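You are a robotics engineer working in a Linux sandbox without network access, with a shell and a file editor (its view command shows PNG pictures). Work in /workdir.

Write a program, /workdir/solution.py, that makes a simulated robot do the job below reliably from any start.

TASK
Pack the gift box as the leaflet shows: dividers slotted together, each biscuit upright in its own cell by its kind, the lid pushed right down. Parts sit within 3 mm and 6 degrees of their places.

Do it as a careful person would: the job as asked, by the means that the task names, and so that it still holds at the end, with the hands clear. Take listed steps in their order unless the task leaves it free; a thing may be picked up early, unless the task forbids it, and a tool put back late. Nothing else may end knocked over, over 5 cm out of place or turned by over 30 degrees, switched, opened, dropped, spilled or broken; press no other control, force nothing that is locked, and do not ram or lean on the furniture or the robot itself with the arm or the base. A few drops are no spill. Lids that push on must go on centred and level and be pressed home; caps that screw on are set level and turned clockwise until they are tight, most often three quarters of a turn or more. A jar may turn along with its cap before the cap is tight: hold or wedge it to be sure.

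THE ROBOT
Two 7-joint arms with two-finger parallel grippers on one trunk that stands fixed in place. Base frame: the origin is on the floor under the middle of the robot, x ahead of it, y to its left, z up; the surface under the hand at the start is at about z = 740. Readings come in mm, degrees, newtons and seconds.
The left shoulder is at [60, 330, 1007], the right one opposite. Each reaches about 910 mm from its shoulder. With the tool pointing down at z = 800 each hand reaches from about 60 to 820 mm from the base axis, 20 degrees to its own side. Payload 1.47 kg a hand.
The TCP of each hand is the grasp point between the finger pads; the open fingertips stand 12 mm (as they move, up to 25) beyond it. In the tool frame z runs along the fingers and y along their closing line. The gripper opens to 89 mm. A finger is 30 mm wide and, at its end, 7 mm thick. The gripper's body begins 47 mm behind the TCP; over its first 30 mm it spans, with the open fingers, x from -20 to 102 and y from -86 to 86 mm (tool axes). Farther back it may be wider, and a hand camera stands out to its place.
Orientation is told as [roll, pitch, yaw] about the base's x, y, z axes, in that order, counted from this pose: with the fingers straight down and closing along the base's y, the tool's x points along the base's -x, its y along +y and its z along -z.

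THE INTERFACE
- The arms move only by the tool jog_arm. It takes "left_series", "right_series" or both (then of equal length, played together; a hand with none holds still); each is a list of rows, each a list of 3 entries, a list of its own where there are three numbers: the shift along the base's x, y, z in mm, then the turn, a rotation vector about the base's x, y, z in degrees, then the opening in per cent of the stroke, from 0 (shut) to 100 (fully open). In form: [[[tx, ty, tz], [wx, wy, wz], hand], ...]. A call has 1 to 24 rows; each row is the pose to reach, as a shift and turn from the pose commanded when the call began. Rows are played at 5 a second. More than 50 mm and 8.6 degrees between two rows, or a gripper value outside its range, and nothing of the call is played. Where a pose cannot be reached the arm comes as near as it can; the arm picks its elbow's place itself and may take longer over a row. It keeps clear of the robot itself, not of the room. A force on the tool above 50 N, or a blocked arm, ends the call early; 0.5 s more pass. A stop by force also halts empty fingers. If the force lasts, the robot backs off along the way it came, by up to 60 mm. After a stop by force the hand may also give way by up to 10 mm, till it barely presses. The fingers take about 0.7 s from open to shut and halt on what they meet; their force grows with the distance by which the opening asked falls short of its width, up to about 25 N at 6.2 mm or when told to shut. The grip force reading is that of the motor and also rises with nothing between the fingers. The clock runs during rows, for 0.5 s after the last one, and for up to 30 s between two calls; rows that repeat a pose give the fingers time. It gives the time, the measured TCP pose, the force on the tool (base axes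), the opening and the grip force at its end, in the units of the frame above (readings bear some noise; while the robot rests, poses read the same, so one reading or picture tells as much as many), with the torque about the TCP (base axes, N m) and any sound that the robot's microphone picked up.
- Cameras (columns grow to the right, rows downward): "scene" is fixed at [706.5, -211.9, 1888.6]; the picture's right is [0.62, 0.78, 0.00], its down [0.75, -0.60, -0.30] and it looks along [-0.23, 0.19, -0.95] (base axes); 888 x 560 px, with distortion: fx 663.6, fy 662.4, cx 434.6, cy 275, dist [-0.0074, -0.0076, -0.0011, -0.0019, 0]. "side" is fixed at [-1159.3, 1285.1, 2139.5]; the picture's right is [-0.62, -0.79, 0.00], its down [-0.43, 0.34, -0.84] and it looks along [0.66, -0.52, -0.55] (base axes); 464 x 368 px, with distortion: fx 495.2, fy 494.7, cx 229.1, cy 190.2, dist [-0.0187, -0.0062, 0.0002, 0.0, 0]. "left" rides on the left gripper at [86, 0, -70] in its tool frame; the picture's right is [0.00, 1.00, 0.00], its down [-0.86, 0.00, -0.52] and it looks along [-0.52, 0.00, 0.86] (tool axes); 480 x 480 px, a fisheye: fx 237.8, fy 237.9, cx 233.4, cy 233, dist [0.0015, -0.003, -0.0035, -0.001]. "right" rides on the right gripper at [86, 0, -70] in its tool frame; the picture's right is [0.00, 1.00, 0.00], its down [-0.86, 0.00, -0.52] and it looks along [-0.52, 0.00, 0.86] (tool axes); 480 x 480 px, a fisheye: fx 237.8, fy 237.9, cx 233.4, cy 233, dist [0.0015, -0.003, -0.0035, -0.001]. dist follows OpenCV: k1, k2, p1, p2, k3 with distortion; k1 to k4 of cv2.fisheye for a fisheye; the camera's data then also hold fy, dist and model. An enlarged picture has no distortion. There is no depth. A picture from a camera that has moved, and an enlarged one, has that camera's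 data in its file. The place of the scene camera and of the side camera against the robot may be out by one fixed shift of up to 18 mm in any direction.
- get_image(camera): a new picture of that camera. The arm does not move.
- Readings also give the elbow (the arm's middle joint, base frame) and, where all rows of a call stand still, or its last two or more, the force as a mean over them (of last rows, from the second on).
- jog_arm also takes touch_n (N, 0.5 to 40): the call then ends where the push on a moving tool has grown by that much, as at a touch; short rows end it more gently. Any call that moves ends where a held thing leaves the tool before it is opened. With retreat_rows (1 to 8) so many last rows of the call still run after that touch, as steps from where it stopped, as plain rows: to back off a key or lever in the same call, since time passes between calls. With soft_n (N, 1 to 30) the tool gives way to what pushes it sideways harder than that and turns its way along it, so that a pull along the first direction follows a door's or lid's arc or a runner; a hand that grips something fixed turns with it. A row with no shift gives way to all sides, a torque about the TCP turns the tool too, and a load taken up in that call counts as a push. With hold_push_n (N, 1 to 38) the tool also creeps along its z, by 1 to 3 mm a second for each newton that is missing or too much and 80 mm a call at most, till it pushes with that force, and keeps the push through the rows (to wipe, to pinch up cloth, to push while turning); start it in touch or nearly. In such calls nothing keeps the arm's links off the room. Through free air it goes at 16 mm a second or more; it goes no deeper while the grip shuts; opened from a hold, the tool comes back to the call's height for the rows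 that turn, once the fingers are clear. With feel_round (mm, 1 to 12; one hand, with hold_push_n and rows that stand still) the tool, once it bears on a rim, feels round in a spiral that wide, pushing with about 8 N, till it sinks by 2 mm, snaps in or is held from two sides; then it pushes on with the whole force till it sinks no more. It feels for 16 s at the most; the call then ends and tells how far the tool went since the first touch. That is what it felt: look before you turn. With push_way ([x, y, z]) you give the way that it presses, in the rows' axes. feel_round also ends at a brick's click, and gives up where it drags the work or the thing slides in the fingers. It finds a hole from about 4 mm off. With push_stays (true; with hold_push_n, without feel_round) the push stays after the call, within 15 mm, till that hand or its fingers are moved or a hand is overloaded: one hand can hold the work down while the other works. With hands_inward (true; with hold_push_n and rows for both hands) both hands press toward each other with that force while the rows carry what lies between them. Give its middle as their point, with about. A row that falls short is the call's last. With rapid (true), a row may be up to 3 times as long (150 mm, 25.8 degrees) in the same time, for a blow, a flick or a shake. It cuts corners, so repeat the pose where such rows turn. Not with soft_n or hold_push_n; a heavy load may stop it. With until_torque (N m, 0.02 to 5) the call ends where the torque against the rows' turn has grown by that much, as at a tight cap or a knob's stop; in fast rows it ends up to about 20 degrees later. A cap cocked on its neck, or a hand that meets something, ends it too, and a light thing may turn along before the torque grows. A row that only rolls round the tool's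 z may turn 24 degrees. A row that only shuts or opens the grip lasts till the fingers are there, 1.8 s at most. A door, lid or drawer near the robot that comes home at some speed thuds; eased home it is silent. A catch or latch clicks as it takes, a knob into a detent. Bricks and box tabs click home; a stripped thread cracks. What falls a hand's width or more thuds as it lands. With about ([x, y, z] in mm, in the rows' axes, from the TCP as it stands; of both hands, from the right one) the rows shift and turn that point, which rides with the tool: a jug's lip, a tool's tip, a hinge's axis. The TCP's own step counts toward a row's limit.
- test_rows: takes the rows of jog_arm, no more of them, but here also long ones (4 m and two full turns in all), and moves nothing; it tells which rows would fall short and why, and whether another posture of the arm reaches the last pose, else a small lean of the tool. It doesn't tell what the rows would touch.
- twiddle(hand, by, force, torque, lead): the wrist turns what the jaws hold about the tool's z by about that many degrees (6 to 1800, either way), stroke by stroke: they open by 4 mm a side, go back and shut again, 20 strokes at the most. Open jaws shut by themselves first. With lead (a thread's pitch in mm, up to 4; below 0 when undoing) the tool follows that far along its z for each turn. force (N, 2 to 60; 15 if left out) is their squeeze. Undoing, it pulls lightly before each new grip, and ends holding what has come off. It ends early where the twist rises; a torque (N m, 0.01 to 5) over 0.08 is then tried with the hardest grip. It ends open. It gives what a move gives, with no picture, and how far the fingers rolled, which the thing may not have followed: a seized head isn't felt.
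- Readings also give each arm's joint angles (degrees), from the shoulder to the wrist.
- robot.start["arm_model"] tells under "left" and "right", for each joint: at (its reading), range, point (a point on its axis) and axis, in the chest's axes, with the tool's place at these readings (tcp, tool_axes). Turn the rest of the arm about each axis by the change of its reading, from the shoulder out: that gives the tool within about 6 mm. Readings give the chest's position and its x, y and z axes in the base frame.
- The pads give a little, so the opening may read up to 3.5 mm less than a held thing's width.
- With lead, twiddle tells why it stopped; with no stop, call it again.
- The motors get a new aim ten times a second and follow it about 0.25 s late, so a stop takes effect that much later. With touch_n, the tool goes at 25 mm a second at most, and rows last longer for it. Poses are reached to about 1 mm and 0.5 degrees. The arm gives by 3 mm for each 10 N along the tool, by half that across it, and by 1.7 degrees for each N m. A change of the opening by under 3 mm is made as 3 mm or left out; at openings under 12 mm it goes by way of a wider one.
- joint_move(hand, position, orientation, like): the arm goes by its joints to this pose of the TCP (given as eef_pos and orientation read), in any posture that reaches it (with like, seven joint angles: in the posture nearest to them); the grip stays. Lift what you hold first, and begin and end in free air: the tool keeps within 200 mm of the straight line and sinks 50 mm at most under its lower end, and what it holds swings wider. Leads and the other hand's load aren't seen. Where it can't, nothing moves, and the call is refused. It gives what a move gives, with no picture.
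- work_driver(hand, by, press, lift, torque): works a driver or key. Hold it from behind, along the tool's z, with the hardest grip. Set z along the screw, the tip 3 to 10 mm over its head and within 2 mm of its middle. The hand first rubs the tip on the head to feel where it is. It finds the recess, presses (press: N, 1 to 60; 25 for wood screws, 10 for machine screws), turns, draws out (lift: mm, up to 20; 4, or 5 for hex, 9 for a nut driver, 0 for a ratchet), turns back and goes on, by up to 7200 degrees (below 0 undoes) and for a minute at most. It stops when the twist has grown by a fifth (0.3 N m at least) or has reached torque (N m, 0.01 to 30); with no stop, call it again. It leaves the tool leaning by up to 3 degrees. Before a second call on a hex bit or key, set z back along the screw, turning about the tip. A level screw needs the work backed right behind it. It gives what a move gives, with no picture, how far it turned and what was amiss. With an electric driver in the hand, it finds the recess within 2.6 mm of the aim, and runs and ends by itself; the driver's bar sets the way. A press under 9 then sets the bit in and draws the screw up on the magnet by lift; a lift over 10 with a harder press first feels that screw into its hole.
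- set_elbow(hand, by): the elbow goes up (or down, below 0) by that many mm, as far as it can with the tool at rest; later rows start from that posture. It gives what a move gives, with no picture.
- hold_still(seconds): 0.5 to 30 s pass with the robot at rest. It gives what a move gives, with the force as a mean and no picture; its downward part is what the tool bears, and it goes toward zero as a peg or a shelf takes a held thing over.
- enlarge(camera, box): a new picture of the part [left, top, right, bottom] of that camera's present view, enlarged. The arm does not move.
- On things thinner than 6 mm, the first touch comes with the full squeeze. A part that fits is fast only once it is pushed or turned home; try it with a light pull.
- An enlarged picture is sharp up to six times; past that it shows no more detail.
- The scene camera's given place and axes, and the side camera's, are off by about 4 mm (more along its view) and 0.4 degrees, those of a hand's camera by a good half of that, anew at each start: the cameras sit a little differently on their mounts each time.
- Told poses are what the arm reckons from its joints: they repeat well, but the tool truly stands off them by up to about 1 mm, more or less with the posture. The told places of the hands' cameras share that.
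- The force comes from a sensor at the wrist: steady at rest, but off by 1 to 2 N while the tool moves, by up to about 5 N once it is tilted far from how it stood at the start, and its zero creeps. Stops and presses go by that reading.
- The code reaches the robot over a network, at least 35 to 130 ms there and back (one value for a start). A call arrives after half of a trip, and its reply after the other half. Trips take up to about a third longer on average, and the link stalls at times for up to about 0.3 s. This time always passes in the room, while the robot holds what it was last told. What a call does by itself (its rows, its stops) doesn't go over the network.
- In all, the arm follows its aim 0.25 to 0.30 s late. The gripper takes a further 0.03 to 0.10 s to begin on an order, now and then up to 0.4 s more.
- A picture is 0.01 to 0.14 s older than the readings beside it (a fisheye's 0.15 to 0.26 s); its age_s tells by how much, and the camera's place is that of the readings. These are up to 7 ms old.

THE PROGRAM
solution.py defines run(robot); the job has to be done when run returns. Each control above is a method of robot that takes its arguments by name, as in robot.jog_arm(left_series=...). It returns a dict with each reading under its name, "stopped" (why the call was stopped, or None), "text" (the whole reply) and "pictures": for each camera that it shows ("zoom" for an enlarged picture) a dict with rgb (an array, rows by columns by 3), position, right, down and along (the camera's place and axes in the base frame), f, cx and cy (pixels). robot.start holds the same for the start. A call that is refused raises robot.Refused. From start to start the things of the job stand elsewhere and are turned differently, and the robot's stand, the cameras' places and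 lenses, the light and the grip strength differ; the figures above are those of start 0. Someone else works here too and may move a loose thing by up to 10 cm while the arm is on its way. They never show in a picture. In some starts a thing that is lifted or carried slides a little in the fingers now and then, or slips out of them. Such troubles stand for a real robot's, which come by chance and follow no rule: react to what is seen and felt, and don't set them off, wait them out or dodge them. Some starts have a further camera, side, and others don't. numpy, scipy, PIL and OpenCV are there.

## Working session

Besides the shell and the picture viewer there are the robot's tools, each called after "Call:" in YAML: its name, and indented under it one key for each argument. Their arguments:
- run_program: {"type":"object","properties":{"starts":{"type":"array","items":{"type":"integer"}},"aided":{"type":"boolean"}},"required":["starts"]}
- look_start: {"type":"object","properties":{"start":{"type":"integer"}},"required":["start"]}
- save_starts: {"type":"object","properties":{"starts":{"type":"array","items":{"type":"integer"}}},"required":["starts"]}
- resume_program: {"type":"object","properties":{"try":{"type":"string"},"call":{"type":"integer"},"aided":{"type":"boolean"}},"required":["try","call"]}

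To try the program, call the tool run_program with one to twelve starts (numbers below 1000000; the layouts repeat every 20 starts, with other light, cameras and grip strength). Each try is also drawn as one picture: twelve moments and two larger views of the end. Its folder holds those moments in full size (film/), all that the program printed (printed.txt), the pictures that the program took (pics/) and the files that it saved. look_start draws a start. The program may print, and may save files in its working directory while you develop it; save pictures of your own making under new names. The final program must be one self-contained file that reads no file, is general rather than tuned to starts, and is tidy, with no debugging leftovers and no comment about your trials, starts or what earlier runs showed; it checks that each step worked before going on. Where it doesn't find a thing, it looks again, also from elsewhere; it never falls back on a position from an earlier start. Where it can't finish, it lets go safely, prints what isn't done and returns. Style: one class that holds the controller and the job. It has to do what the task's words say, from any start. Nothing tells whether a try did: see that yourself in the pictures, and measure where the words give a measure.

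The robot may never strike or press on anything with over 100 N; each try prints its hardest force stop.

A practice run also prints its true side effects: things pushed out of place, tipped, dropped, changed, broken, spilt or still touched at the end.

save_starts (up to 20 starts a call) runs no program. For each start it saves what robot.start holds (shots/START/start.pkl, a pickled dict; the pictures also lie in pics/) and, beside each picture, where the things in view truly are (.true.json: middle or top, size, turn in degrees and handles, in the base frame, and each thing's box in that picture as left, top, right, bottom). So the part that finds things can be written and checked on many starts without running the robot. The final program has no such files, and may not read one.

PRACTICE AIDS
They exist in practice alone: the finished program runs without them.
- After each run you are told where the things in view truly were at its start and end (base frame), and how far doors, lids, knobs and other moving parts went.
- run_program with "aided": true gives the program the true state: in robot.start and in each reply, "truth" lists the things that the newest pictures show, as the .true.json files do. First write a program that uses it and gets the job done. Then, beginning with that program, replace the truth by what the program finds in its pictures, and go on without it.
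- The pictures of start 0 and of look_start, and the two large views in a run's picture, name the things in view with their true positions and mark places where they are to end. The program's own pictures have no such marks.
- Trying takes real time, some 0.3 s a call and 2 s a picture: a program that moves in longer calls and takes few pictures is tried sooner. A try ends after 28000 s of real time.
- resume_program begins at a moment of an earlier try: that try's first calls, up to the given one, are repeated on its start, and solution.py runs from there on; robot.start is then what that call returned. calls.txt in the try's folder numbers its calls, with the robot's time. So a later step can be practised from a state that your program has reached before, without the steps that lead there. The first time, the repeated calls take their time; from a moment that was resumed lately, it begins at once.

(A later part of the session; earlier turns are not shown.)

View /workdir/v/m.png

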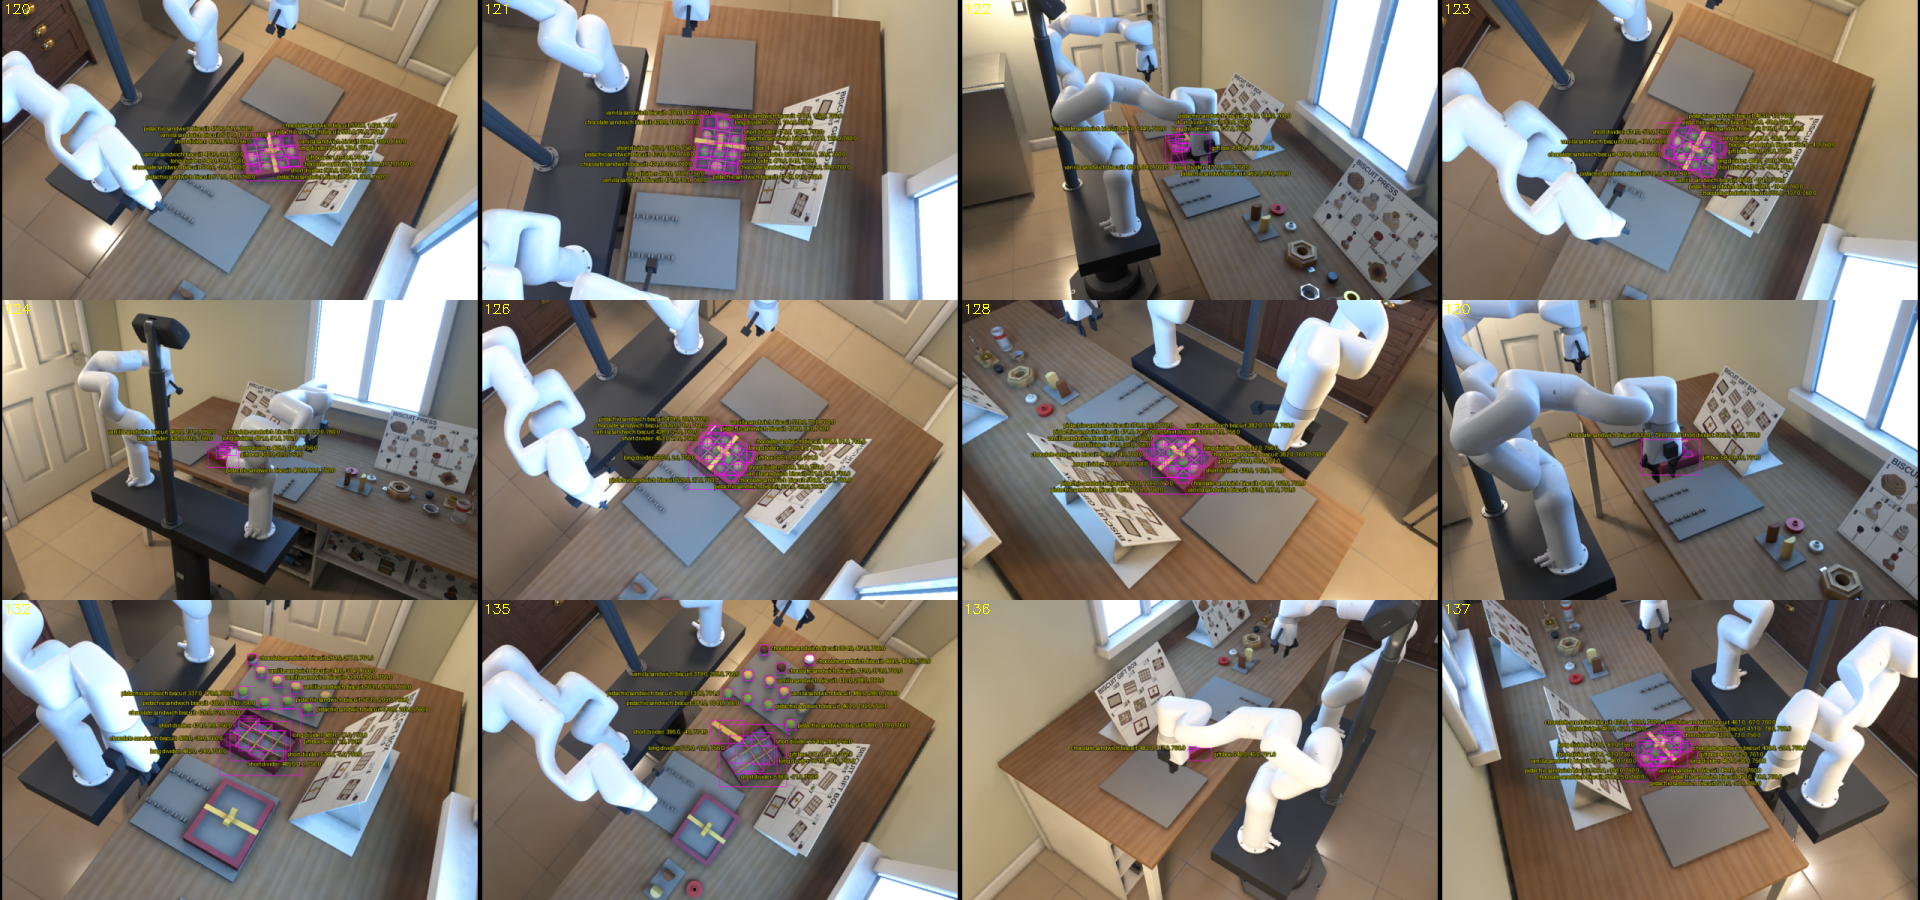

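```bash
cd /workdir && wc -l src/* && cat src/g_packer.py | sed -n 1,520p
```

```text
  194 src/a_geometry.py
   67 src/b_pictures.py
  211 src/c_shapes.py
  130 src/d_biscuits.py
  115 src/e_dividers.py
  750 src/g_packer.py
 1467 total


# ---------------------------------------------------------------- the job

CARRY = 842.0  # the TCP's height at which a held part clears all that lies about
HIGH = 1060.0  # the TCP's height for looking round, above the leaflet
SEATED = FLOOR + BISCUIT_HALF_HEIGHT  # the height of a packed biscuit's middle
MEETING = (400, 0, 980)  # where a part goes from one hand to the other
STATIONS = {'left': [(470, 240, 90), (620, 330, 60), (340, 380, 110), (500, 60, 90), (680, 160, 60)],
            'right': [(420, -270, -90), (540, -330, -90), (480, 20, -90), (330, -380, -110), (330, -120, -60)]}

# Grips: the tool's pose in the frame of the part that it holds.
DIVIDER_GRIP = pose((0, 0, 17), TOOL_DOWN)
EDGES_GRIP = twist(about_x=90) @ pose((0, 0, 16), TOOL_DOWN)
LID_GRIP = pose((0, 0, 51), TOOL_DOWN)
BISCUIT_GRIP = pose((0, 0, 21), TOOL_DOWN)
CUP_GRIP = twist(about_x=180) @ pose((0, 0, 21), TOOL_DOWN)
FLANK_GRIP = twist(about_y=-90) @ pose((0, 0, 17), TOOL_DOWN)


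class Packer:
    """Drives the two arms through the job."""

    def __init__(self, robot):
        self.robot = robot
        self.now = robot.start
        self.opening = {hand: STROKE for hand in SIDE}
        self.mount = {hand: np.eye(4) for hand in SIDE}
        self.source = None  # the tool's pose when it took up the present part
        self.box = None
        self.leaflet = np.zeros((0, 3))
        self.slots = []  # the dividers that are in, in the box's frame
        self.vacated = []  # the places from which biscuits were taken
        self.misses = []  # the places where a part could not be measured or taken
        self.empty = [(kind, cell) for kind, cells in CELLS.items() for cell in cells]
        self.to_do = ['dividers', 'biscuits', 'lid']

    def pack(self):
        try:
            self.get_ready()
            for step in (self.pack_dividers, self.pack_biscuits, self.pack_lid):
                step()
                self.to_do.pop(0)
        except Exception as trouble:
            print(f'Not done: {", ".join(self.to_do)} ({trouble}).')
        for hand in SIDE:
            with suppress(RuntimeError, self.robot.Refused):
                self.put_back(hand)
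                self.park(hand)

    # ------------------------------------------------------------ moving

    def tool(self, hand):
        turn = Rotation.from_euler('xyz', self.now[hand + '_orientation'], degrees=True)
        return pose(self.now[hand + '_eef_pos'], turn.as_matrix() @ TOOL_DOWN)

    def width(self, hand):
        return self.now[hand + '_grip_width']

    def holds(self, hand, force=2):
        return self.width(hand) > self.opening[hand] + 1.2 and self.now[hand + '_gripper_force'] > force

    def play(self, hand, poses, **options):
        """Runs the tool through these poses; False if it was stopped or fell short."""
        start = self.tool(hand)
        for first in range(0, len(poses), 24):
            batch = poses[first:first + 24]
            rows = [[(goal[:3, 3] - start[:3, 3]).tolist(), turn_between(start, goal).tolist(),
                     100 * self.opening[hand] / STROKE] for goal in batch]
            self.now = self.robot.jog_arm(**{hand + '_series': rows}, **options)
            start = batch[-1]
            if self.now['stopped'] or not near(self.tool(hand), start, 6, 3):
                return False
        return True

    def way(self, hand, goal, step=45):
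        return sweep(hand, self.tool(hand), goal, self.now[hand + '_joint angles'][6], step)

    def move(self, hand, goal, step=45, **options):
        return self.play(hand, self.way(hand, goal, step) + [goal], **options)

    def feel(self, hand, goal, force=4):
        """Moves slowly; False if it touched something on the way."""
        return self.move(hand, goal, 4, touch_n=force)

    def close_in(self, hand, goal):
        """Goes to a grip along the tool's axis, feeling the last of the way."""
        return self.move(hand, goal @ twist(z=-22)) and self.feel(hand, goal)

    def grip(self, hand, opening):
        self.opening[hand] = opening
        self.play(hand, [self.tool(hand)])

    def pinch(self, hand, width):
        """Closes by small steps on a frail thing of about this width, till it is held with 5 to 15 N."""
        for opening in width + np.array([3, -2, -5, -8, -11, -14]):
            self.grip(hand, opening)
            if self.holds(hand, 5):
                return True
        return False

    def clamp(self, hand, least, most):
        """Shuts the fingers on a firm thing; if its width isn't between these, they open again."""
        opening = self.opening[hand]
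        self.grip(hand, 0)
        if self.holds(hand) and least < self.width(hand) < most:
            return True
        self.grip(hand, opening)
        return False

    def rise(self, hand, height=CARRY):
        below = height - self.tool(hand)[2, 3]
        return below < 3 or self.move(hand, raised(self.tool(hand), below), 25)

    def travel(self, hand, goal):
        """Goes to a pose over the things on the table and round the leaflet. False if its load fell."""
        loaded, other = self.holds(hand), self.tool(OTHER[hand])
        if other[1, 3] * SIDE[hand] > -330 or other[2, 3] < 980:
            self.park(OTHER[hand])
        for _ in range(3):
            arrived = (self.rise(hand, min(CARRY, goal[2, 3]))
                       and all(self.move(hand, stop) for stop in self.stops(hand, goal)))
            if loaded and not self.holds(hand):
                return False
            if arrived:
                return True
            self.rise(hand, 930)
            self.lift_elbow(hand, self.tool(hand))
        raise RuntimeError(f'the {hand} hand cannot get to {goal[:3, 3].round()}')

    def stops(self, hand, goal):
        gaps = [clearance(stop, 60, self.leaflet) for stop in [self.tool(hand)] + self.way(hand, goal, 25)]
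        if min(gaps) >= min(25, gaps[0] - 1, gaps[-1] - 1):
            return [goal]
        front = self.leaflet[:, 0].min() - 110
        return [level(min(front - stop[0, 3], 0), 0, 0) @ stop for stop in (self.tool(hand), goal)] + [goal]

    def park(self, hand):
        self.rise(hand)
        for stop in self.stops(hand, downward(360, 400 * SIDE[hand], 1020, 90 * SIDE[hand])):
            self.move(hand, stop)

    def lift_elbow(self, hand, goal):
        """Goes to a pose by the joints, into the posture with the elbow up. False if it can't."""
        like = [-SIDE[hand] * azimuth(hand, goal[:3, 3]), -10, 0, 125, 0, 70, wrist_angle(hand, goal)]
        turn = Rotation.from_matrix(goal[:3, :3] @ TOOL_DOWN).as_euler('xyz', degrees=True)
        try:
            self.now = self.robot.joint_move(hand=hand, position=goal[:3, 3].tolist(), orientation=turn.tolist(),
                                             like=[float(angle) for angle in like])
        except self.robot.Refused:
            return False
        return True

    def effort(self, hand, tool):
        """What it costs the arm to take a pose: near its limits a lot, else the turn of its wrist."""
        wrist = wrist_angle(hand, tool)
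        return (10 * max(abs(wrist) - 155, 0) + abs(wrist - self.now[hand + '_joint angles'][6]) / 60
                + overreach(hand, raised(tool, max(CARRY - tool[2, 3], 0))) + cramp(hand, tool) / 3)

    def awkwardness(self, hand, tool, opening, obstacles=()):
        """What speaks against a pose: the arm's effort, and how near the hand comes to things."""
        return (self.effort(hand, tool) - min(clearance(tool, opening, np.vstack([self.leaflet, *obstacles])), 14)
                - min(clearance(tool, opening, self.leaflet), 40) / 5)

    def easiest(self, hand, poses, opening, obstacles=()):
        return min(poses, key=lambda tool: self.awkwardness(hand, tool, opening, obstacles))

    def either_way(self, hand, frame, grip):
        """A part's frame, or that turned by half a turn, whichever the hand can better hold it in."""
        return self.easiest(hand, [frame @ level(0, 0, 0, turn) @ grip for turn in (0, 180)], 30) @ inverse(grip)

    def lift(self, hand, part, height=CARRY):
        """Lifts a gripped part; returns its frame in the tool's, or None if it stayed behind or fell."""
        self.source = self.tool(hand)
        held = inverse(self.source) @ part
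        held[1, 3] = 0
        return held if self.rise(hand, height) and self.holds(hand) else None

    def put_back(self, hand, place=None):
        """Sets down what the hand holds at this place or else where it came from, or as near there as it gets."""
        if self.holds(hand):
            goal = self.source if place is None else pose(place + 25 * UP, self.source[:3, :3])
            with suppress(RuntimeError):
                self.travel(hand, raised(goal, 50))
        if self.holds(hand):
            self.feel(hand, raised(self.tool(hand), TABLE - self.tool(hand)[2, 3]))
            self.grip(hand, self.width(hand) + 12)
            self.rise(hand)

    def meet(self, giver, held, grips, opening):
        """Holds a part out, and brings the other hand before it for one of these grips; returns that grip."""
        taker, side = OTHER[giver], SIDE[giver]
        lean = angle_between(UP, (held @ grips[0])[:3, 2]) / 2
        wanted = twist(about_x=side * lean)[:3, :3] @ -UP
        offers = [level(*MEETING) @ twist(about_x=-side * lean) @ downward(0, 0, 0, yaw) @ level(*-held[:3, 3])
                  for yaw in (0, 90, 180, 270)]

        def cost(choice):
            offer, grip = choice
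            take = offer @ held @ grip
            return (10 * angle_between(take[:3, 2], wanted) + abs(wrist_angle(giver, offer)) + abs(wrist_angle(taker, take))
                    + 3 * abs(grip[0, 3]) - 40 * min(clearance(take, opening, hand_points(offer, self.width(giver))), 15))

        offer, grip = min(product(offers, grips), key=cost)
        self.opening[taker] = opening
        stops = [downward(*offer[:3, 3], tool_yaw(tool)) for tool in (self.tool(giver), offer)]
        if not (all(self.travel(giver, stop) for stop in stops) and self.move(giver, offer)):
            return None
        before = offer @ held @ grip @ twist(z=-45)
        ready = self.move(taker, before @ twist(z=-90)) and self.move(taker, before)
        return grip if ready and self.holds(giver) else None

    def pass_over(self, giver, part, gripped):
        """Ends a meeting: the giver lets go if the other hand has the part. Returns its frame in that tool's."""
        taker = OTHER[giver]
        held = inverse(self.tool(taker)) @ part
        held[1, 3] = 0
        leaver = giver if gripped else taker
        self.grip(leaver, self.width(leaver) + 16)
        self.move(leaver, self.tool(leaver) @ twist(z=-120), 25)
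        self.park(leaver)
        return held if self.holds(taker) else None

    # ------------------------------------------------------------ looking

    def look(self, hand):
        picture = self.robot.get_image(camera=hand)['pictures'][hand]
        return make_view(picture, self.tool(hand), self.width(hand), self.mount[hand])

    def look_from(self, hand, goal):
        """A view from this pose, or from as near it as the arm's reach and the leaflet allow."""
        for _ in range(15):
            outward = unit((goal[:3, 3] - SHOULDER[hand]) * (1, 1, 0)) * 10
            if cramp(hand, goal):
                goal = level(*outward) @ goal
            elif overreach(hand, goal) or clearance(goal, 60, self.leaflet) < 20:
                goal = level(*-outward) @ goal
        with suppress(RuntimeError):
            self.travel(hand, goal)
        return self.look(hand)

    def look_down(self, hand, x, y, yaw):
        """A view from high above a place. The elbow wanders as the arm works; here it is put up again."""
        goal = downward(x, y, HIGH, yaw) @ twist(-CAMERA_OFFSET)
        view = self.look_from(hand, goal)
        if abs(self.now[hand + '_joint angles'][2]) > 20:
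            self.lift_elbow(hand, view.tool)
        return view

    def find(self, name, first, seek):
        """Looks over the table till seek gives a part; the longer it takes, the more doubtful a one will do.

        Returns the hand to take it with, and the part."""
        found = []
        stations = [(hand, station) for hand in (first, OTHER[first]) for station in STATIONS[hand]]
        for count, (hand, station) in enumerate(stations):
            for part in seek(self.look_down(hand, *station)):
                part.doubt += self.missed(part.place) / 2
                found.append(part)
            best = min(found, key=lambda part: part.doubt, default=None)
            if best is not None and best.doubt < 0.4 + 0.4 * count:
                return first if best.place[1] * SIDE[first] > -120 else OTHER[first], best
        raise RuntimeError(f'{name} is not to be seen')

    def missed(self, place):
        return sum(apart(place, miss) < 18 for miss in self.misses)

    def lies_free(self, view, place):
        """Whether a place is on the table, and neither in the box nor on the leaflet."""
        return place[0] > 170 and not within(self.box, BOX, place) and not covers(self.leaflet, view.eye, place)

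    def look_over(self, hand, place, height):
        """A view from nearly straight above a place in the box."""
        poses = [downward(*place[:2], height, heading(self.box) + turn) @ twist(-55) for turn in (0, 90, 180, 270)]
        return self.look_from(hand, self.easiest(hand, poses, 50))

    def get_ready(self):
        for hand in ('right', 'left'):
            for x, y, z, yaw in ((400, 350, 1020, 90), (450, 330, 1060, 60), (400, 400, 1060, 130)):
                if self.lift_elbow(hand, downward(x, y * SIDE[hand], z, yaw * SIDE[hand])):
                    break
        views = [self.look_down('left', 500, 230, 90), self.look_down('right', 500, 40, -90)]
        self.find_box('right', views[-1])
        leaflet = seek_leaflet(views, self.box)
        if leaflet is not None:
            self.leaflet = leaflet
        for hand in ('left', 'right'):
            self.calibrate(hand)

    def find_box(self, hand, view=None, load=None):
        """Finds the box in this view or else from other places; load is the frame of a lid in the hand."""
        places = [(480, 40), (480, 170 * SIDE[hand]), (480, -130 * SIDE[hand]), (350, 40), (600, 40)]
        for view in chain([view] if view else [], (self.look_down(hand, *place, 90 * SIDE[hand]) for place in places)):
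            if load is not None:
                hide_lid(view, view.tool @ load)
            box = seek_frame(view, lid=False)
            if box is not None:
                turn = heading(box) if self.box is None else heading(self.box) + wrap(heading(box) - heading(self.box), 180)
                self.box = level(box[0, 3], box[1, 3], TABLE, turn)
                return
        raise RuntimeError('the box is not to be seen')

    def see_box(self, hand, view):
        """Measures the box anew. False if it has been moved, and had to be found again."""
        box = fit_shape([view], BOX_SHAPE, self.box, (10, 10, 0, 0, 0, 5))
        if box is None:
            self.find_box(hand, view)
            return False
        stayed = apart(box[:3, 3], self.box[:3, 3]) < 5
        self.box = view.box = box
        return stayed

    def view_box(self, hand, spot=(0, 0), height=930):
        """A view from above a spot of the box, with the box measured in it."""
        for _ in range(4):
            view = self.look_over(hand, apply(self.box, (*spot, 0)), height)
            if self.see_box(hand, view):
                return view
        raise RuntimeError('the box cannot be measured')

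    def calibrate(self, hand):
        """Measures how the camera sits on the hand, by spinning it over the box at two heights."""
        for _ in range(4):
            x, y = self.box[:2, 3]
            views = [self.look_from(hand, downward(x, y, height, azimuth(hand, (x, y)) + 180 + SIDE[hand] * wrist))
                     for wrist, height in ((-135, 960), (-45, 865), (45, 960), (135, 865))]
            mount, box, share = fit_mount(views, self.box)
            if share > 0.6:
                self.mount[hand], self.box = mount, box
                return
            self.find_box(hand)
        raise RuntimeError(f'the {hand} camera cannot be measured')

    # ------------------------------------------------------------ dividers

    def pack_dividers(self):
        for length, x, y, turn in DIVIDERS:
            slot = level(x, y, FLOOR - TABLE + DIVIDER_HEIGHT / 2, turn)
            for attempt in range(10):
                stray = self.stray_divider('right', length) if attempt else None
                hand, strip = ('right', stray) if stray else self.find_divider(length)
                hand, held = self.fetch_divider(hand, length, strip)
                if held is not None and self.insert_divider(hand, length, held, slot):
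                    break
                self.misses.append(strip.place)
                for arm in SIDE:
                    self.put_back(arm)
            else:
                raise RuntimeError('a divider does not go in')
            self.slots.append(slot)
            self.misses.clear()

    def find_divider(self, length):
        """A loose divider of this length; standing ones come first, which leaves room round a fallen one."""
        def seek(view):
            lid = seek_frame(view, True, TRAY)
            for strip in seek_dividers(view, length):
                ribbon = lid is not None and lies_along(strip.frame, lid @ level(0, 0, 0, 90), 14)
                strip.doubt = 1.5 * ramp(strip.score, 0.9, 0.55) + 0.5 * strip.breadth ** 2 + 2 * ribbon
                if self.lies_free(view, strip.place):
                    yield strip

        return self.find('a divider', 'right', seek)

    def stray_divider(self, hand, length):
        """A divider that has fallen into the box or onto it, or None."""
        self.opening[hand] = 20
        for strip in seek_dividers(self.view_box(hand), length, RIM - 10):
            over = within(self.box, BOX, apply(strip.frame, np.outer((-0.5, 0, 0.5), X * length))).any()
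            packed = strip.breadth < 0.7 and any(lies_along(strip.frame, self.box @ slot, 14) for slot in self.slots)
            if over and not packed and strip.score > 0.7 and self.missed(strip.place) < 4:
                return strip
        return None

    def fetch_divider(self, hand, length, strip):
        """Takes a divider by its top edge. Returns the hand that has it, and its frame in that tool's or None."""
        self.opening[hand] = 20
        rough = self.either_way(hand, strip.frame, DIVIDER_GRIP)
        views = [self.look_from(hand, rough @ DIVIDER_GRIP @ twist(-60, aside, -85)) for aside in (75, -75, 0)]
        frame = size_up_divider(views, length, rough)
        if frame is None:
            return hand, None
        if angle_between(frame[:3, 2], UP) < 25:
            return hand, self.take_divider(hand, views, frame, self.missed(strip.place) // 2)
        held = self.scoop_divider(hand, views, length, frame, self.missed(strip.place))
        if held is not None and held[2, 2] < -0.5:
            hand, held = OTHER[hand], self.turn_divider(hand, length, held, EDGES_GRIP, DIVIDER_HEIGHT)
        if held is not None:
            hand, held = OTHER[hand], self.turn_divider(hand, length, held, DIVIDER_GRIP, DIVIDER_THICKNESS)
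        return hand, held

    def reach_divider(self, hand, views, grips, width, skip):
        """Goes to the best of these grips that the fingers get down to; skip passes over so many. False if to none."""
        opening, walls = self.opening[hand], [rim_points(self.box, BOX, (10, 25, BOX[2]))]
        costs = [4 * rank + self.awkwardness(hand, grip, opening, walls) + 250 * crowding(views, grip, width, opening)
                 for rank, grip in enumerate(grips)]
        for index in np.roll(np.argsort(costs), -skip):
            self.travel(hand, grips[index] @ twist(z=-45))
            if not self.close_in(hand, grips[index]):
                self.move(hand, self.tool(hand) @ twist(z=-0.7))
            if near(self.tool(hand), grips[index], 7 if width > 8 else 11, 3):
                return True
        return False

    def take_divider(self, hand, views, frame, skip):
        """Takes a standing divider by its faces, if possible in the middle."""
        grips = [self.either_way(hand, frame @ level(x, 0, 0), DIVIDER_GRIP) @ DIVIDER_GRIP for x in (0, 51, -51)]
        if not (self.reach_divider(hand, views, grips, DIVIDER_THICKNESS, skip) and self.clamp(hand, 1, 3.7)):
            return None
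        return self.lift(hand, pose(frame[:3, 3], self.tool(hand)[:3, :3] @ TOOL_DOWN))

    def scoop_divider(self, hand, views, length, frame, skip):
        """Takes a fallen divider by its edges, off its middle. One that leans may stand up between the fingers."""
        across = unit(np.cross(UP, frame[:3, 0]))
        bed = pose(frame[:3, 3], np.column_stack([frame[:3, 0], across, np.cross(frame[:3, 0], across)]))
        _, wide, low = np.abs(bed[:3, :3].T @ frame[:3, :3]) @ (0, DIVIDER_THICKNESS, DIVIDER_HEIGHT)
        self.opening[hand] = wide + 8
        grip = downward(0, 0, fingertip(wide + 8) - low / 2 - 3, 0)
        grips = [self.either_way(hand, bed @ level(side * x, 0, 0), grip) @ grip
                 for x in (length / 2 - 22, 32, length / 2 - 6) for side in (1, -1)]
        if not (self.reach_divider(hand, views, grips, wide, skip) and self.clamp(hand, 1, 27)):
            return None
        if self.width(hand) < 3.7 and abs(frame[2, 2]) > 0.2:
            frame = bed @ twist(0, 0, (DIVIDER_HEIGHT - low) / 2, 0 if frame[2, 2] > 0 else 180)
        elif self.width(hand) < 15:
            self.grip(hand, self.width(hand) + 8)
            return None
        return self.lift(hand, frame)

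    def turn_divider(self, giver, length, held, grip, width):
        """The other hand takes over a divider with this grip, of this width; returns its frame in that tool's, or None."""
        taker = OTHER[giver]
        grips = [level(x, 0, 0) @ grip @ twist(about_z=turn) for x in (0, 51, -51) for turn in (0, 180)]
        grip = self.meet(giver, held, grips, width + 17)
        part, gripped = self.tool(giver) @ held, False
        if grip is not None:
            views = []
            for aside in (55, -55, 0):
                self.move(taker, part @ grip @ twist(-40, aside, -85))
                views.append(self.look(taker))
            seen = settle_divider(views, length, fit_divider(views, length, part)[0])
            if seen is not None and near(seen, part, 20, 40):
                part = seen
                gripped = (self.move(taker, part @ grip @ twist(z=-45)) and self.close_in(taker, part @ grip)
                           and self.clamp(taker, 0.6 * width, width + 1.5))
        return self.pass_over(giver, part, gripped)

    def insert_divider(self, hand, length, held, slot):
        """Puts a held divider into its slot in the box and makes sure that it is there. False if it isn't."""
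        for _ in range(4):
            goal = self.either_way(hand, self.box @ slot, inverse(held))
            turned = inverse(self.box) @ goal
            if not self.travel(hand, raised(goal, BOX[2] + 16) @ inverse(held)):
                break
            view = self.look(hand)
            if not self.see_box(hand, view):
                continue
            frame = fit_shape([view], plate(length), view.tool @ held, (3, 0.5, 0, 0, 0, 0.3))
            if frame is not None:
                held = inverse(view.tool) @ frame
            if self.holds(hand) and self.lower_divider(hand, length, held, self.box @ turned):
                self.grip(hand, 16)
                return self.check_divider(hand, length, turned)
            if not self.holds(hand):
                break
        return False

    def lower_divider(self, hand, length, held, goal):
        """Dips one end under the rim first, sets it near the wall and then brings the rest down level."""
        rim, dip, foot = RIM - FLOOR, np.degrees(12 / length), level(0, 0, -DIVIDER_HEIGHT / 2)
        stages = [(-2, rim + 14, dip), (-2, rim + 10, dip), (-2, rim + 6, dip), (-2, rim + 2.5, dip), (0.5, rim + 2, dip),
                  (0.5, rim - 1, dip * 2 / 3), (0.5, rim - 4, dip / 3), (0.5, rim - 7, 0)]
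        stages += [(0, height, 0) for height in np.arange(rim - 11, -7, -3.5)]
        self.play(hand, [goal @ foot @ twist(x, 0, z, 0, pitch) @ inverse(held @ foot) for x, z, pitch in stages], touch_n=5)
        if not self.holds(hand) or (self.tool(hand) @ held @ foot)[2, 3] > FLOOR + 9:
            return False
        self.feel(hand, raised(self.tool(hand), -3), 5)
        return True

    def check_divider(self, hand, length, slot):
        """Makes sure by oblique views that a divider is down in its slot, and presses it down if it isn't."""
        over = raised(self.box @ slot @ DIVIDER_GRIP, 65)
        for aside in (80, -80, 60, -60):
            view = self.look_from(hand, over @ twist(-30, aside))
            self.see_box(hand, view)
            goal = self.box @ slot
            frame = fit_shape([view], plate(length), goal, (0, 2, 0, 0, 0, 1), (5, 3))
            ends = np.outer((-0.5, 0.5), X * length)
            if frame is not None and np.abs(apply(inverse(goal) @ frame, ends)[:, 1]).max() < 2.5:
                return True
            if aside == -80:
                self.grip(hand, 0)
                for x in (0, length / 2 - 25, 25 - length / 2):
                    top = goal @ downward(x, 0, DIVIDER_HEIGHT / 2 + fingertip(0), 0)
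                    self.travel(hand, raised(top, 45))
                    self.feel(hand, raised(top, -4), 8)
        return False

    # ------------------------------------------------------------ biscuits

    def pack_biscuits(self):
        before = self.view_box('left')
        for _ in range(26):
            kind, cell = self.empty[0]
            hand, rough = self.find_biscuit(kind)
            hand, held = self.fetch_biscuit(hand, kind, rough)
            if held is None:
                self.misses.append(rough.place)
            else:
                self.place_biscuit(hand, cell, held)
            for arm in SIDE:
                self.put_back(arm)
            view = self.view_box('left')
            filled = [(kind, cell) for sort, cell in self.empty
                      if sort == kind and seated_biscuit([view], kind, self.middle(cell)) is not None]
            if filled:
                self.empty.remove(filled[0])
                self.misses.clear()
                before = view
            else:
```

```bash
cd /workdir && sed -n 520,760p src/g_packer.py
```

```text
            else:
                self.clear_box('left', before)
            if not self.empty:
                return self.centre_biscuits('left')
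        raise RuntimeError(f'{len(self.empty)} cells are still empty')

    def middle(self, cell):
        return apply(self.box, (*cell, SEATED - TABLE))

    def find_biscuit(self, kind):
        """A loose biscuit of this kind or else one that hides its kind."""
        def seek(view):
            patches = [(sort, place) for sort, place in seek_biscuits(view) if self.lies_free(view, place)]
            for sort, place in sorted(patches, key=lambda patch: (patch[0] is None, apart(patch[1], view.eye))):
                biscuit = size_up_biscuit([view], sort, place) if sort in (kind, None) else None
                if biscuit is not None:
                    ray = biscuit.place - view.eye
                    biscuit.place = view.eye + ray * (TRAY + 14 - view.eye[2]) / ray[2]
                    biscuit.doubt = 0.6 * (sort is None) + ramp(biscuit.score, 0.55, 0.25)
                    biscuit.others = [other for _, other in patches if apart(other, place) > 30]
                    yield biscuit
                    if biscuit.doubt < 0.3:
                        return

        return self.find(f'a {kind} biscuit', 'left', seek)

    def fetch_biscuit(self, hand, kind, rough):
        """Takes a biscuit by its top. Returns the hand that has it, and its frame in that tool's or None."""
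        biscuit = self.measure_biscuit(hand, rough)
        if biscuit is None:
            return hand, None
        grip = self.best_grip(hand, biscuit)
        if clearance(grip, 50, self.obstacles(biscuit)) < 0 and self.vacated:
            self.shift_biscuit(hand, biscuit)
            return hand, None
        held = self.take_biscuit(hand, biscuit, grip, 58 if clearance(grip, 58, self.obstacles(biscuit)) > 1 else 50)
        if held is None or biscuit.axis[2] > 0.7:
            return hand, held
        return OTHER[hand], self.turn_biscuit(hand, held, kind)

    def obstacles(self, biscuit):
        """Points on what stands round a biscuit: the box's walls, the table and other biscuits."""
        table = [(*biscuit.place[:2] + way * radius, TABLE - 2) for way in AROUND[::2] for radius in (25, 50, 75)]
        return np.vstack([rim_points(self.box, BOX - wall, (15, 30, BOX[2])) for wall in (0, WALL)] + [table]
                         + [other + np.pad(AROUND[::2] * 20, ((0, 0), (0, 1))) for other in biscuit.others])

    def best_grip(self, hand, biscuit):
        """The tool's pose for taking a biscuit; for one far away the tool leans."""
        frame = standing_on(biscuit.place, biscuit.axis)
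        if abs(biscuit.axis[2]) <= 0.7:
            flank = min((frame @ level(0, 0, 0, yaw) for yaw in range(0, 360, 2)), key=lambda frame: frame[2, 0])
            back = np.clip(angle_between(biscuit.axis, UP) - 90, -15, 35)
            return flank @ twist(about_y=back) @ FLANK_GRIP
        grip, obstacles = BISCUIT_GRIP if biscuit.axis[2] > 0 else CUP_GRIP, [self.obstacles(biscuit)]
        for lean in (0, 15, 30, 45):
            leaned = twist(about_y=lean * np.sign(biscuit.axis[2])) @ grip
            best = self.easiest(hand, [frame @ level(0, 0, 0, yaw) @ leaned for yaw in range(0, 360, 10)], 58, obstacles)
            if not overreach(hand, raised(best, 70)):
                break
        return best

    def measure_biscuit(self, hand, rough):
        """Looks at a biscuit from close by and from three sides; returns its pose, or None."""
        self.opening[hand] = 58
        over = raised(self.best_grip(hand, SimpleNamespace(place=rough.place, axis=UP, others=rough.others)), 50)
        views = [self.look_from(hand, over @ twist(*aside)) for aside in ((0, 90, -10), (0, -90, -10), (0, 0, 0))]
        biscuit = size_up_biscuit(views, rough.kind, rough.place)
        if biscuit is not None:
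            biscuit.others = rough.others
        return biscuit

    def take_biscuit(self, hand, biscuit, grip, opening):
        """Takes a biscuit with this grip; returns its frame in the tool's, or None."""
        self.opening[hand] = opening
        self.travel(hand, grip @ twist(z=-45))
        if not (self.close_in(hand, grip) and self.pinch(hand, 40)):
            self.grip(hand, opening)
            return None
        across = self.tool(hand)[:3, 1]
        axis = unit(biscuit.axis - across * (across @ biscuit.axis))
        held = self.lift(hand, pose(biscuit.place, np.column_stack([np.cross(across, axis), across, axis])))
        if held is not None and not within(self.box, BOX, biscuit.place):
            self.vacated.append(biscuit.place)
        return held

    def shift_biscuit(self, hand, biscuit):
        """Takes a biscuit out of a tight spot, any way that the fingers fit, and sets it down where there is room."""
        tips = max(biscuit.place[2] - 5, FLOOR + DIVIDER_HEIGHT + 1.5 if within(self.box, BOX, biscuit.place) else 0)
        shifts = [downward(*biscuit.place[:2], tips + fingertip(48), heading(self.box) + yaw) @ twist(x, y)
                  for yaw in range(0, 360, 30) for x in (0, -6, 6) for y in (0, -2, 2, -4, 4, -6, 6)]
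        obstacles = self.obstacles(biscuit)
        grip = min(shifts, key=lambda tool: self.effort(hand, tool) / 10 + apart(tool[:3, 3], biscuit.place) / 3
                   - min(clearance(tool, 48, obstacles), 2.5))
        room = max(self.vacated, key=lambda place: min([apart(place, other) for other in biscuit.others] + [70])
                   + 2 * min(place[2], TRAY + 15) - 70 * within(self.box, BOX, place, 60))
        if self.take_biscuit(hand, biscuit, grip, 48) is not None:
            self.put_back(hand, room)

    def clear_box(self, hand, before):
        """Takes out a biscuit that has fallen into the box since an earlier view of it."""
        for _ in range(6):
            view = self.look_from(hand, self.box @ inverse(before.box) @ before.tool)
            if self.see_box(hand, view):
                place = seek_change(before, view)
                biscuit = place is not None and self.measure_biscuit(hand, SimpleNamespace(kind=None, place=place, others=[]))
                if not biscuit:
                    return
                self.shift_biscuit(hand, biscuit)
        raise RuntimeError('a biscuit has fallen into the box and does not come out')

    def turn_biscuit(self, giver, held, kind):
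        """The other hand takes over a biscuit by its top, if it is of this kind; returns its frame in that tool's."""
        taker = OTHER[giver]
        grip = self.meet(giver, held, [level(0, 0, 0, yaw) @ BISCUIT_GRIP for yaw in (90, 270)], 58)
        part, gripped = self.tool(giver) @ held, False
        if grip is not None:
            view = self.look(taker)
            fits = [fit_biscuit([view], sort, part[:3, 3], part[:3, 2], np.diag([2, 2, 0]) @ part[:3, :3].T, 0)
                    for sort in CELLS]
            seen = max(fits, key=lambda biscuit: biscuit.score)
            if seen.score > 0.3 and seen.kind == kind:
                part[:3, 3] = seen.place
                gripped = self.close_in(taker, part @ grip) and self.pinch(taker, 40)
        return self.pass_over(giver, part, gripped)

    def place_biscuit(self, hand, cell, held):
        """Lowers a biscuit into a cell, as far as the fingers can go, and lets it go."""
        at_end, at_side = abs(cell[0]) > 60, abs(cell[1]) > 30
        turns = (0, 90, 180, 270) if at_end == at_side else (0, 180) if at_end else (90, 270)
        tips = apply(inverse(held), [(x, 0, fingertip(self.width(hand))) for x in (15, -15)])[:, 2].min()
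        height = (RIM if at_end and at_side else FLOOR + DIVIDER_HEIGHT) + 1.5 - tips
        for _ in range(3):
            goal = self.easiest(hand, [self.box @ level(*cell, height - TABLE, turn) @ inverse(held) for turn in turns], 50)
            turned = inverse(self.box) @ goal
            if not self.travel(hand, raised(goal, SEATED + 55 - height)):
                return
            view = self.look(hand)
            cv2.fillConvexPoly(view.free, cv2.convexHull(np.int32(project(view, apply(view.tool @ held, SKIN * 1.15)))), 0)
            if self.see_box(hand, view):
                goal = self.box @ turned
                if self.holds(hand) and self.move(hand, raised(goal, SEATED + 46 - height)) and self.feel(hand, goal):
                    self.grip(hand, 47)
                self.rise(hand)
                return

    def centre_biscuits(self, hand):
        """Measures the biscuits row by row, and draws each that is off to the middle of its cell."""
        self.opening[hand] = 0
        for x in (-76.5, -25.5, 25.5, 76.5):
            row = [(kind, cell) for kind in CELLS for cell in CELLS[kind] if cell[0] == x]
            for limit in (1.4, 1.6, 1.8, 2, 2.2):
                views = [self.view_box(hand, (x, y), 870) for y in (35, -35)]
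                box = fit_shape(views, BOX_SHAPE, self.box, (10, 10, 0, 0, 0, 5))
                self.box = self.box if box is None else box
                places = [(seated_biscuit(views, kind, self.middle(cell)), self.middle(cell)) for kind, cell in row]
                off = [(place, middle) for place, middle in places if place is None or apart(place, middle) > limit]
                for place, middle in off:
                    self.drag_biscuit(hand, middle if place is None else place, middle)
                if not off:
                    break
            else:
                print('Not done: a biscuit may be off the middle of its cell.')

    def drag_biscuit(self, hand, place, goal):
        """Rests the shut fingertips lightly on a biscuit's top and slides it to the goal."""
        top = downward(*place[:2], SEATED + BISCUIT_HALF_HEIGHT + fingertip(0), tool_yaw(self.tool(hand)))
        self.travel(hand, raised(top, 25))
        if self.feel(hand, raised(top, 2.5), 3):
            self.play(hand, [self.tool(hand)] * 4, hold_push_n=3)
            start = self.tool(hand)
            self.play(hand, [level(*(goal - place) * share) @ start for share in (0.25, 0.5, 0.75, 1, 1)], hold_push_n=3)
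        self.move(hand, raised(self.tool(hand), 25), 6)

    # ------------------------------------------------------------ lid

    def pack_lid(self):
        self.opening['right'] = 40
        self.view_box('right')
        for _ in range(7):
            hand, lid = self.find('the lid', 'right', self.seek_lid)
            held = self.take_lid(hand, lid.frame)
            if held is not None and self.put_lid_on(hand, held):
                return
            self.put_back(hand)
        raise RuntimeError('the lid does not go on')

    @staticmethod
    def seek_lid(view):
        for base in (TRAY, RIM - 15, RIM):
            frame = seek_frame(view, True, base)
            if frame is not None:
                return [SimpleNamespace(frame=frame, place=frame[:3, 3], doubt=0)]
        return []

    def take_lid(self, hand, rough):
        """Takes the lid by its bow; returns its frame in the tool's, or None."""
        self.opening[hand] = 40
        lid = self.measure_lid(hand, self.either_way(hand, rough, LID_GRIP))
        if lid is None or not (self.close_in(hand, lid @ LID_GRIP) and self.clamp(hand, 12, 24)):
            return None
        return self.lift(hand, lid, max(CARRY + 15, self.tool(hand)[2, 3] + 35))

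    def measure_lid(self, hand, lid):
        views = [self.look_from(hand, lid @ LID_GRIP @ twist(x, 0, z)) for x, z in ((-60, -110), (0, -45))]
        return fit_shape(views, LID_SHAPE, lid, (10, 10, 5, 2, 2, 5))

    def put_lid_on(self, hand, held):
        """Sets the lid on the box and presses it home. False if it fell, or doesn't sit afterwards."""
        for _ in range(4):
            goal = self.either_way(hand, self.box @ level(0, 0, BOX[2] + 2.5 - LID[2]), inverse(held))
            if not self.travel(hand, raised(goal, 45) @ inverse(held)):
                return False
            view = self.look(hand)
            lid = fit_shape([view], LID_SHAPE, view.tool @ held, (3, 1, 3, 0.3, 2, 1))
            if lid is not None:
                held = inverse(view.tool) @ lid
            self.move(hand, raised(goal, 28) @ inverse(held), 20)
            touched = not self.feel(hand, raised(goal, -9) @ inverse(held), 5)
            if not self.holds(hand):
                return False
            if touched and (self.tool(hand) @ held)[2, 3] < goal[2, 3] + 6:
                self.feel(hand, raised(self.tool(hand), -8), 12)
                self.grip(hand, 40)
                lid = self.measure_lid(hand, goal)
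                return lid is not None and near(lid, goal, 5, 2) and lid[2, 3] < goal[2, 3] + 2.5
            self.find_box(hand, load=held)
        return False


def run(robot):
    Packer(robot).pack()
```

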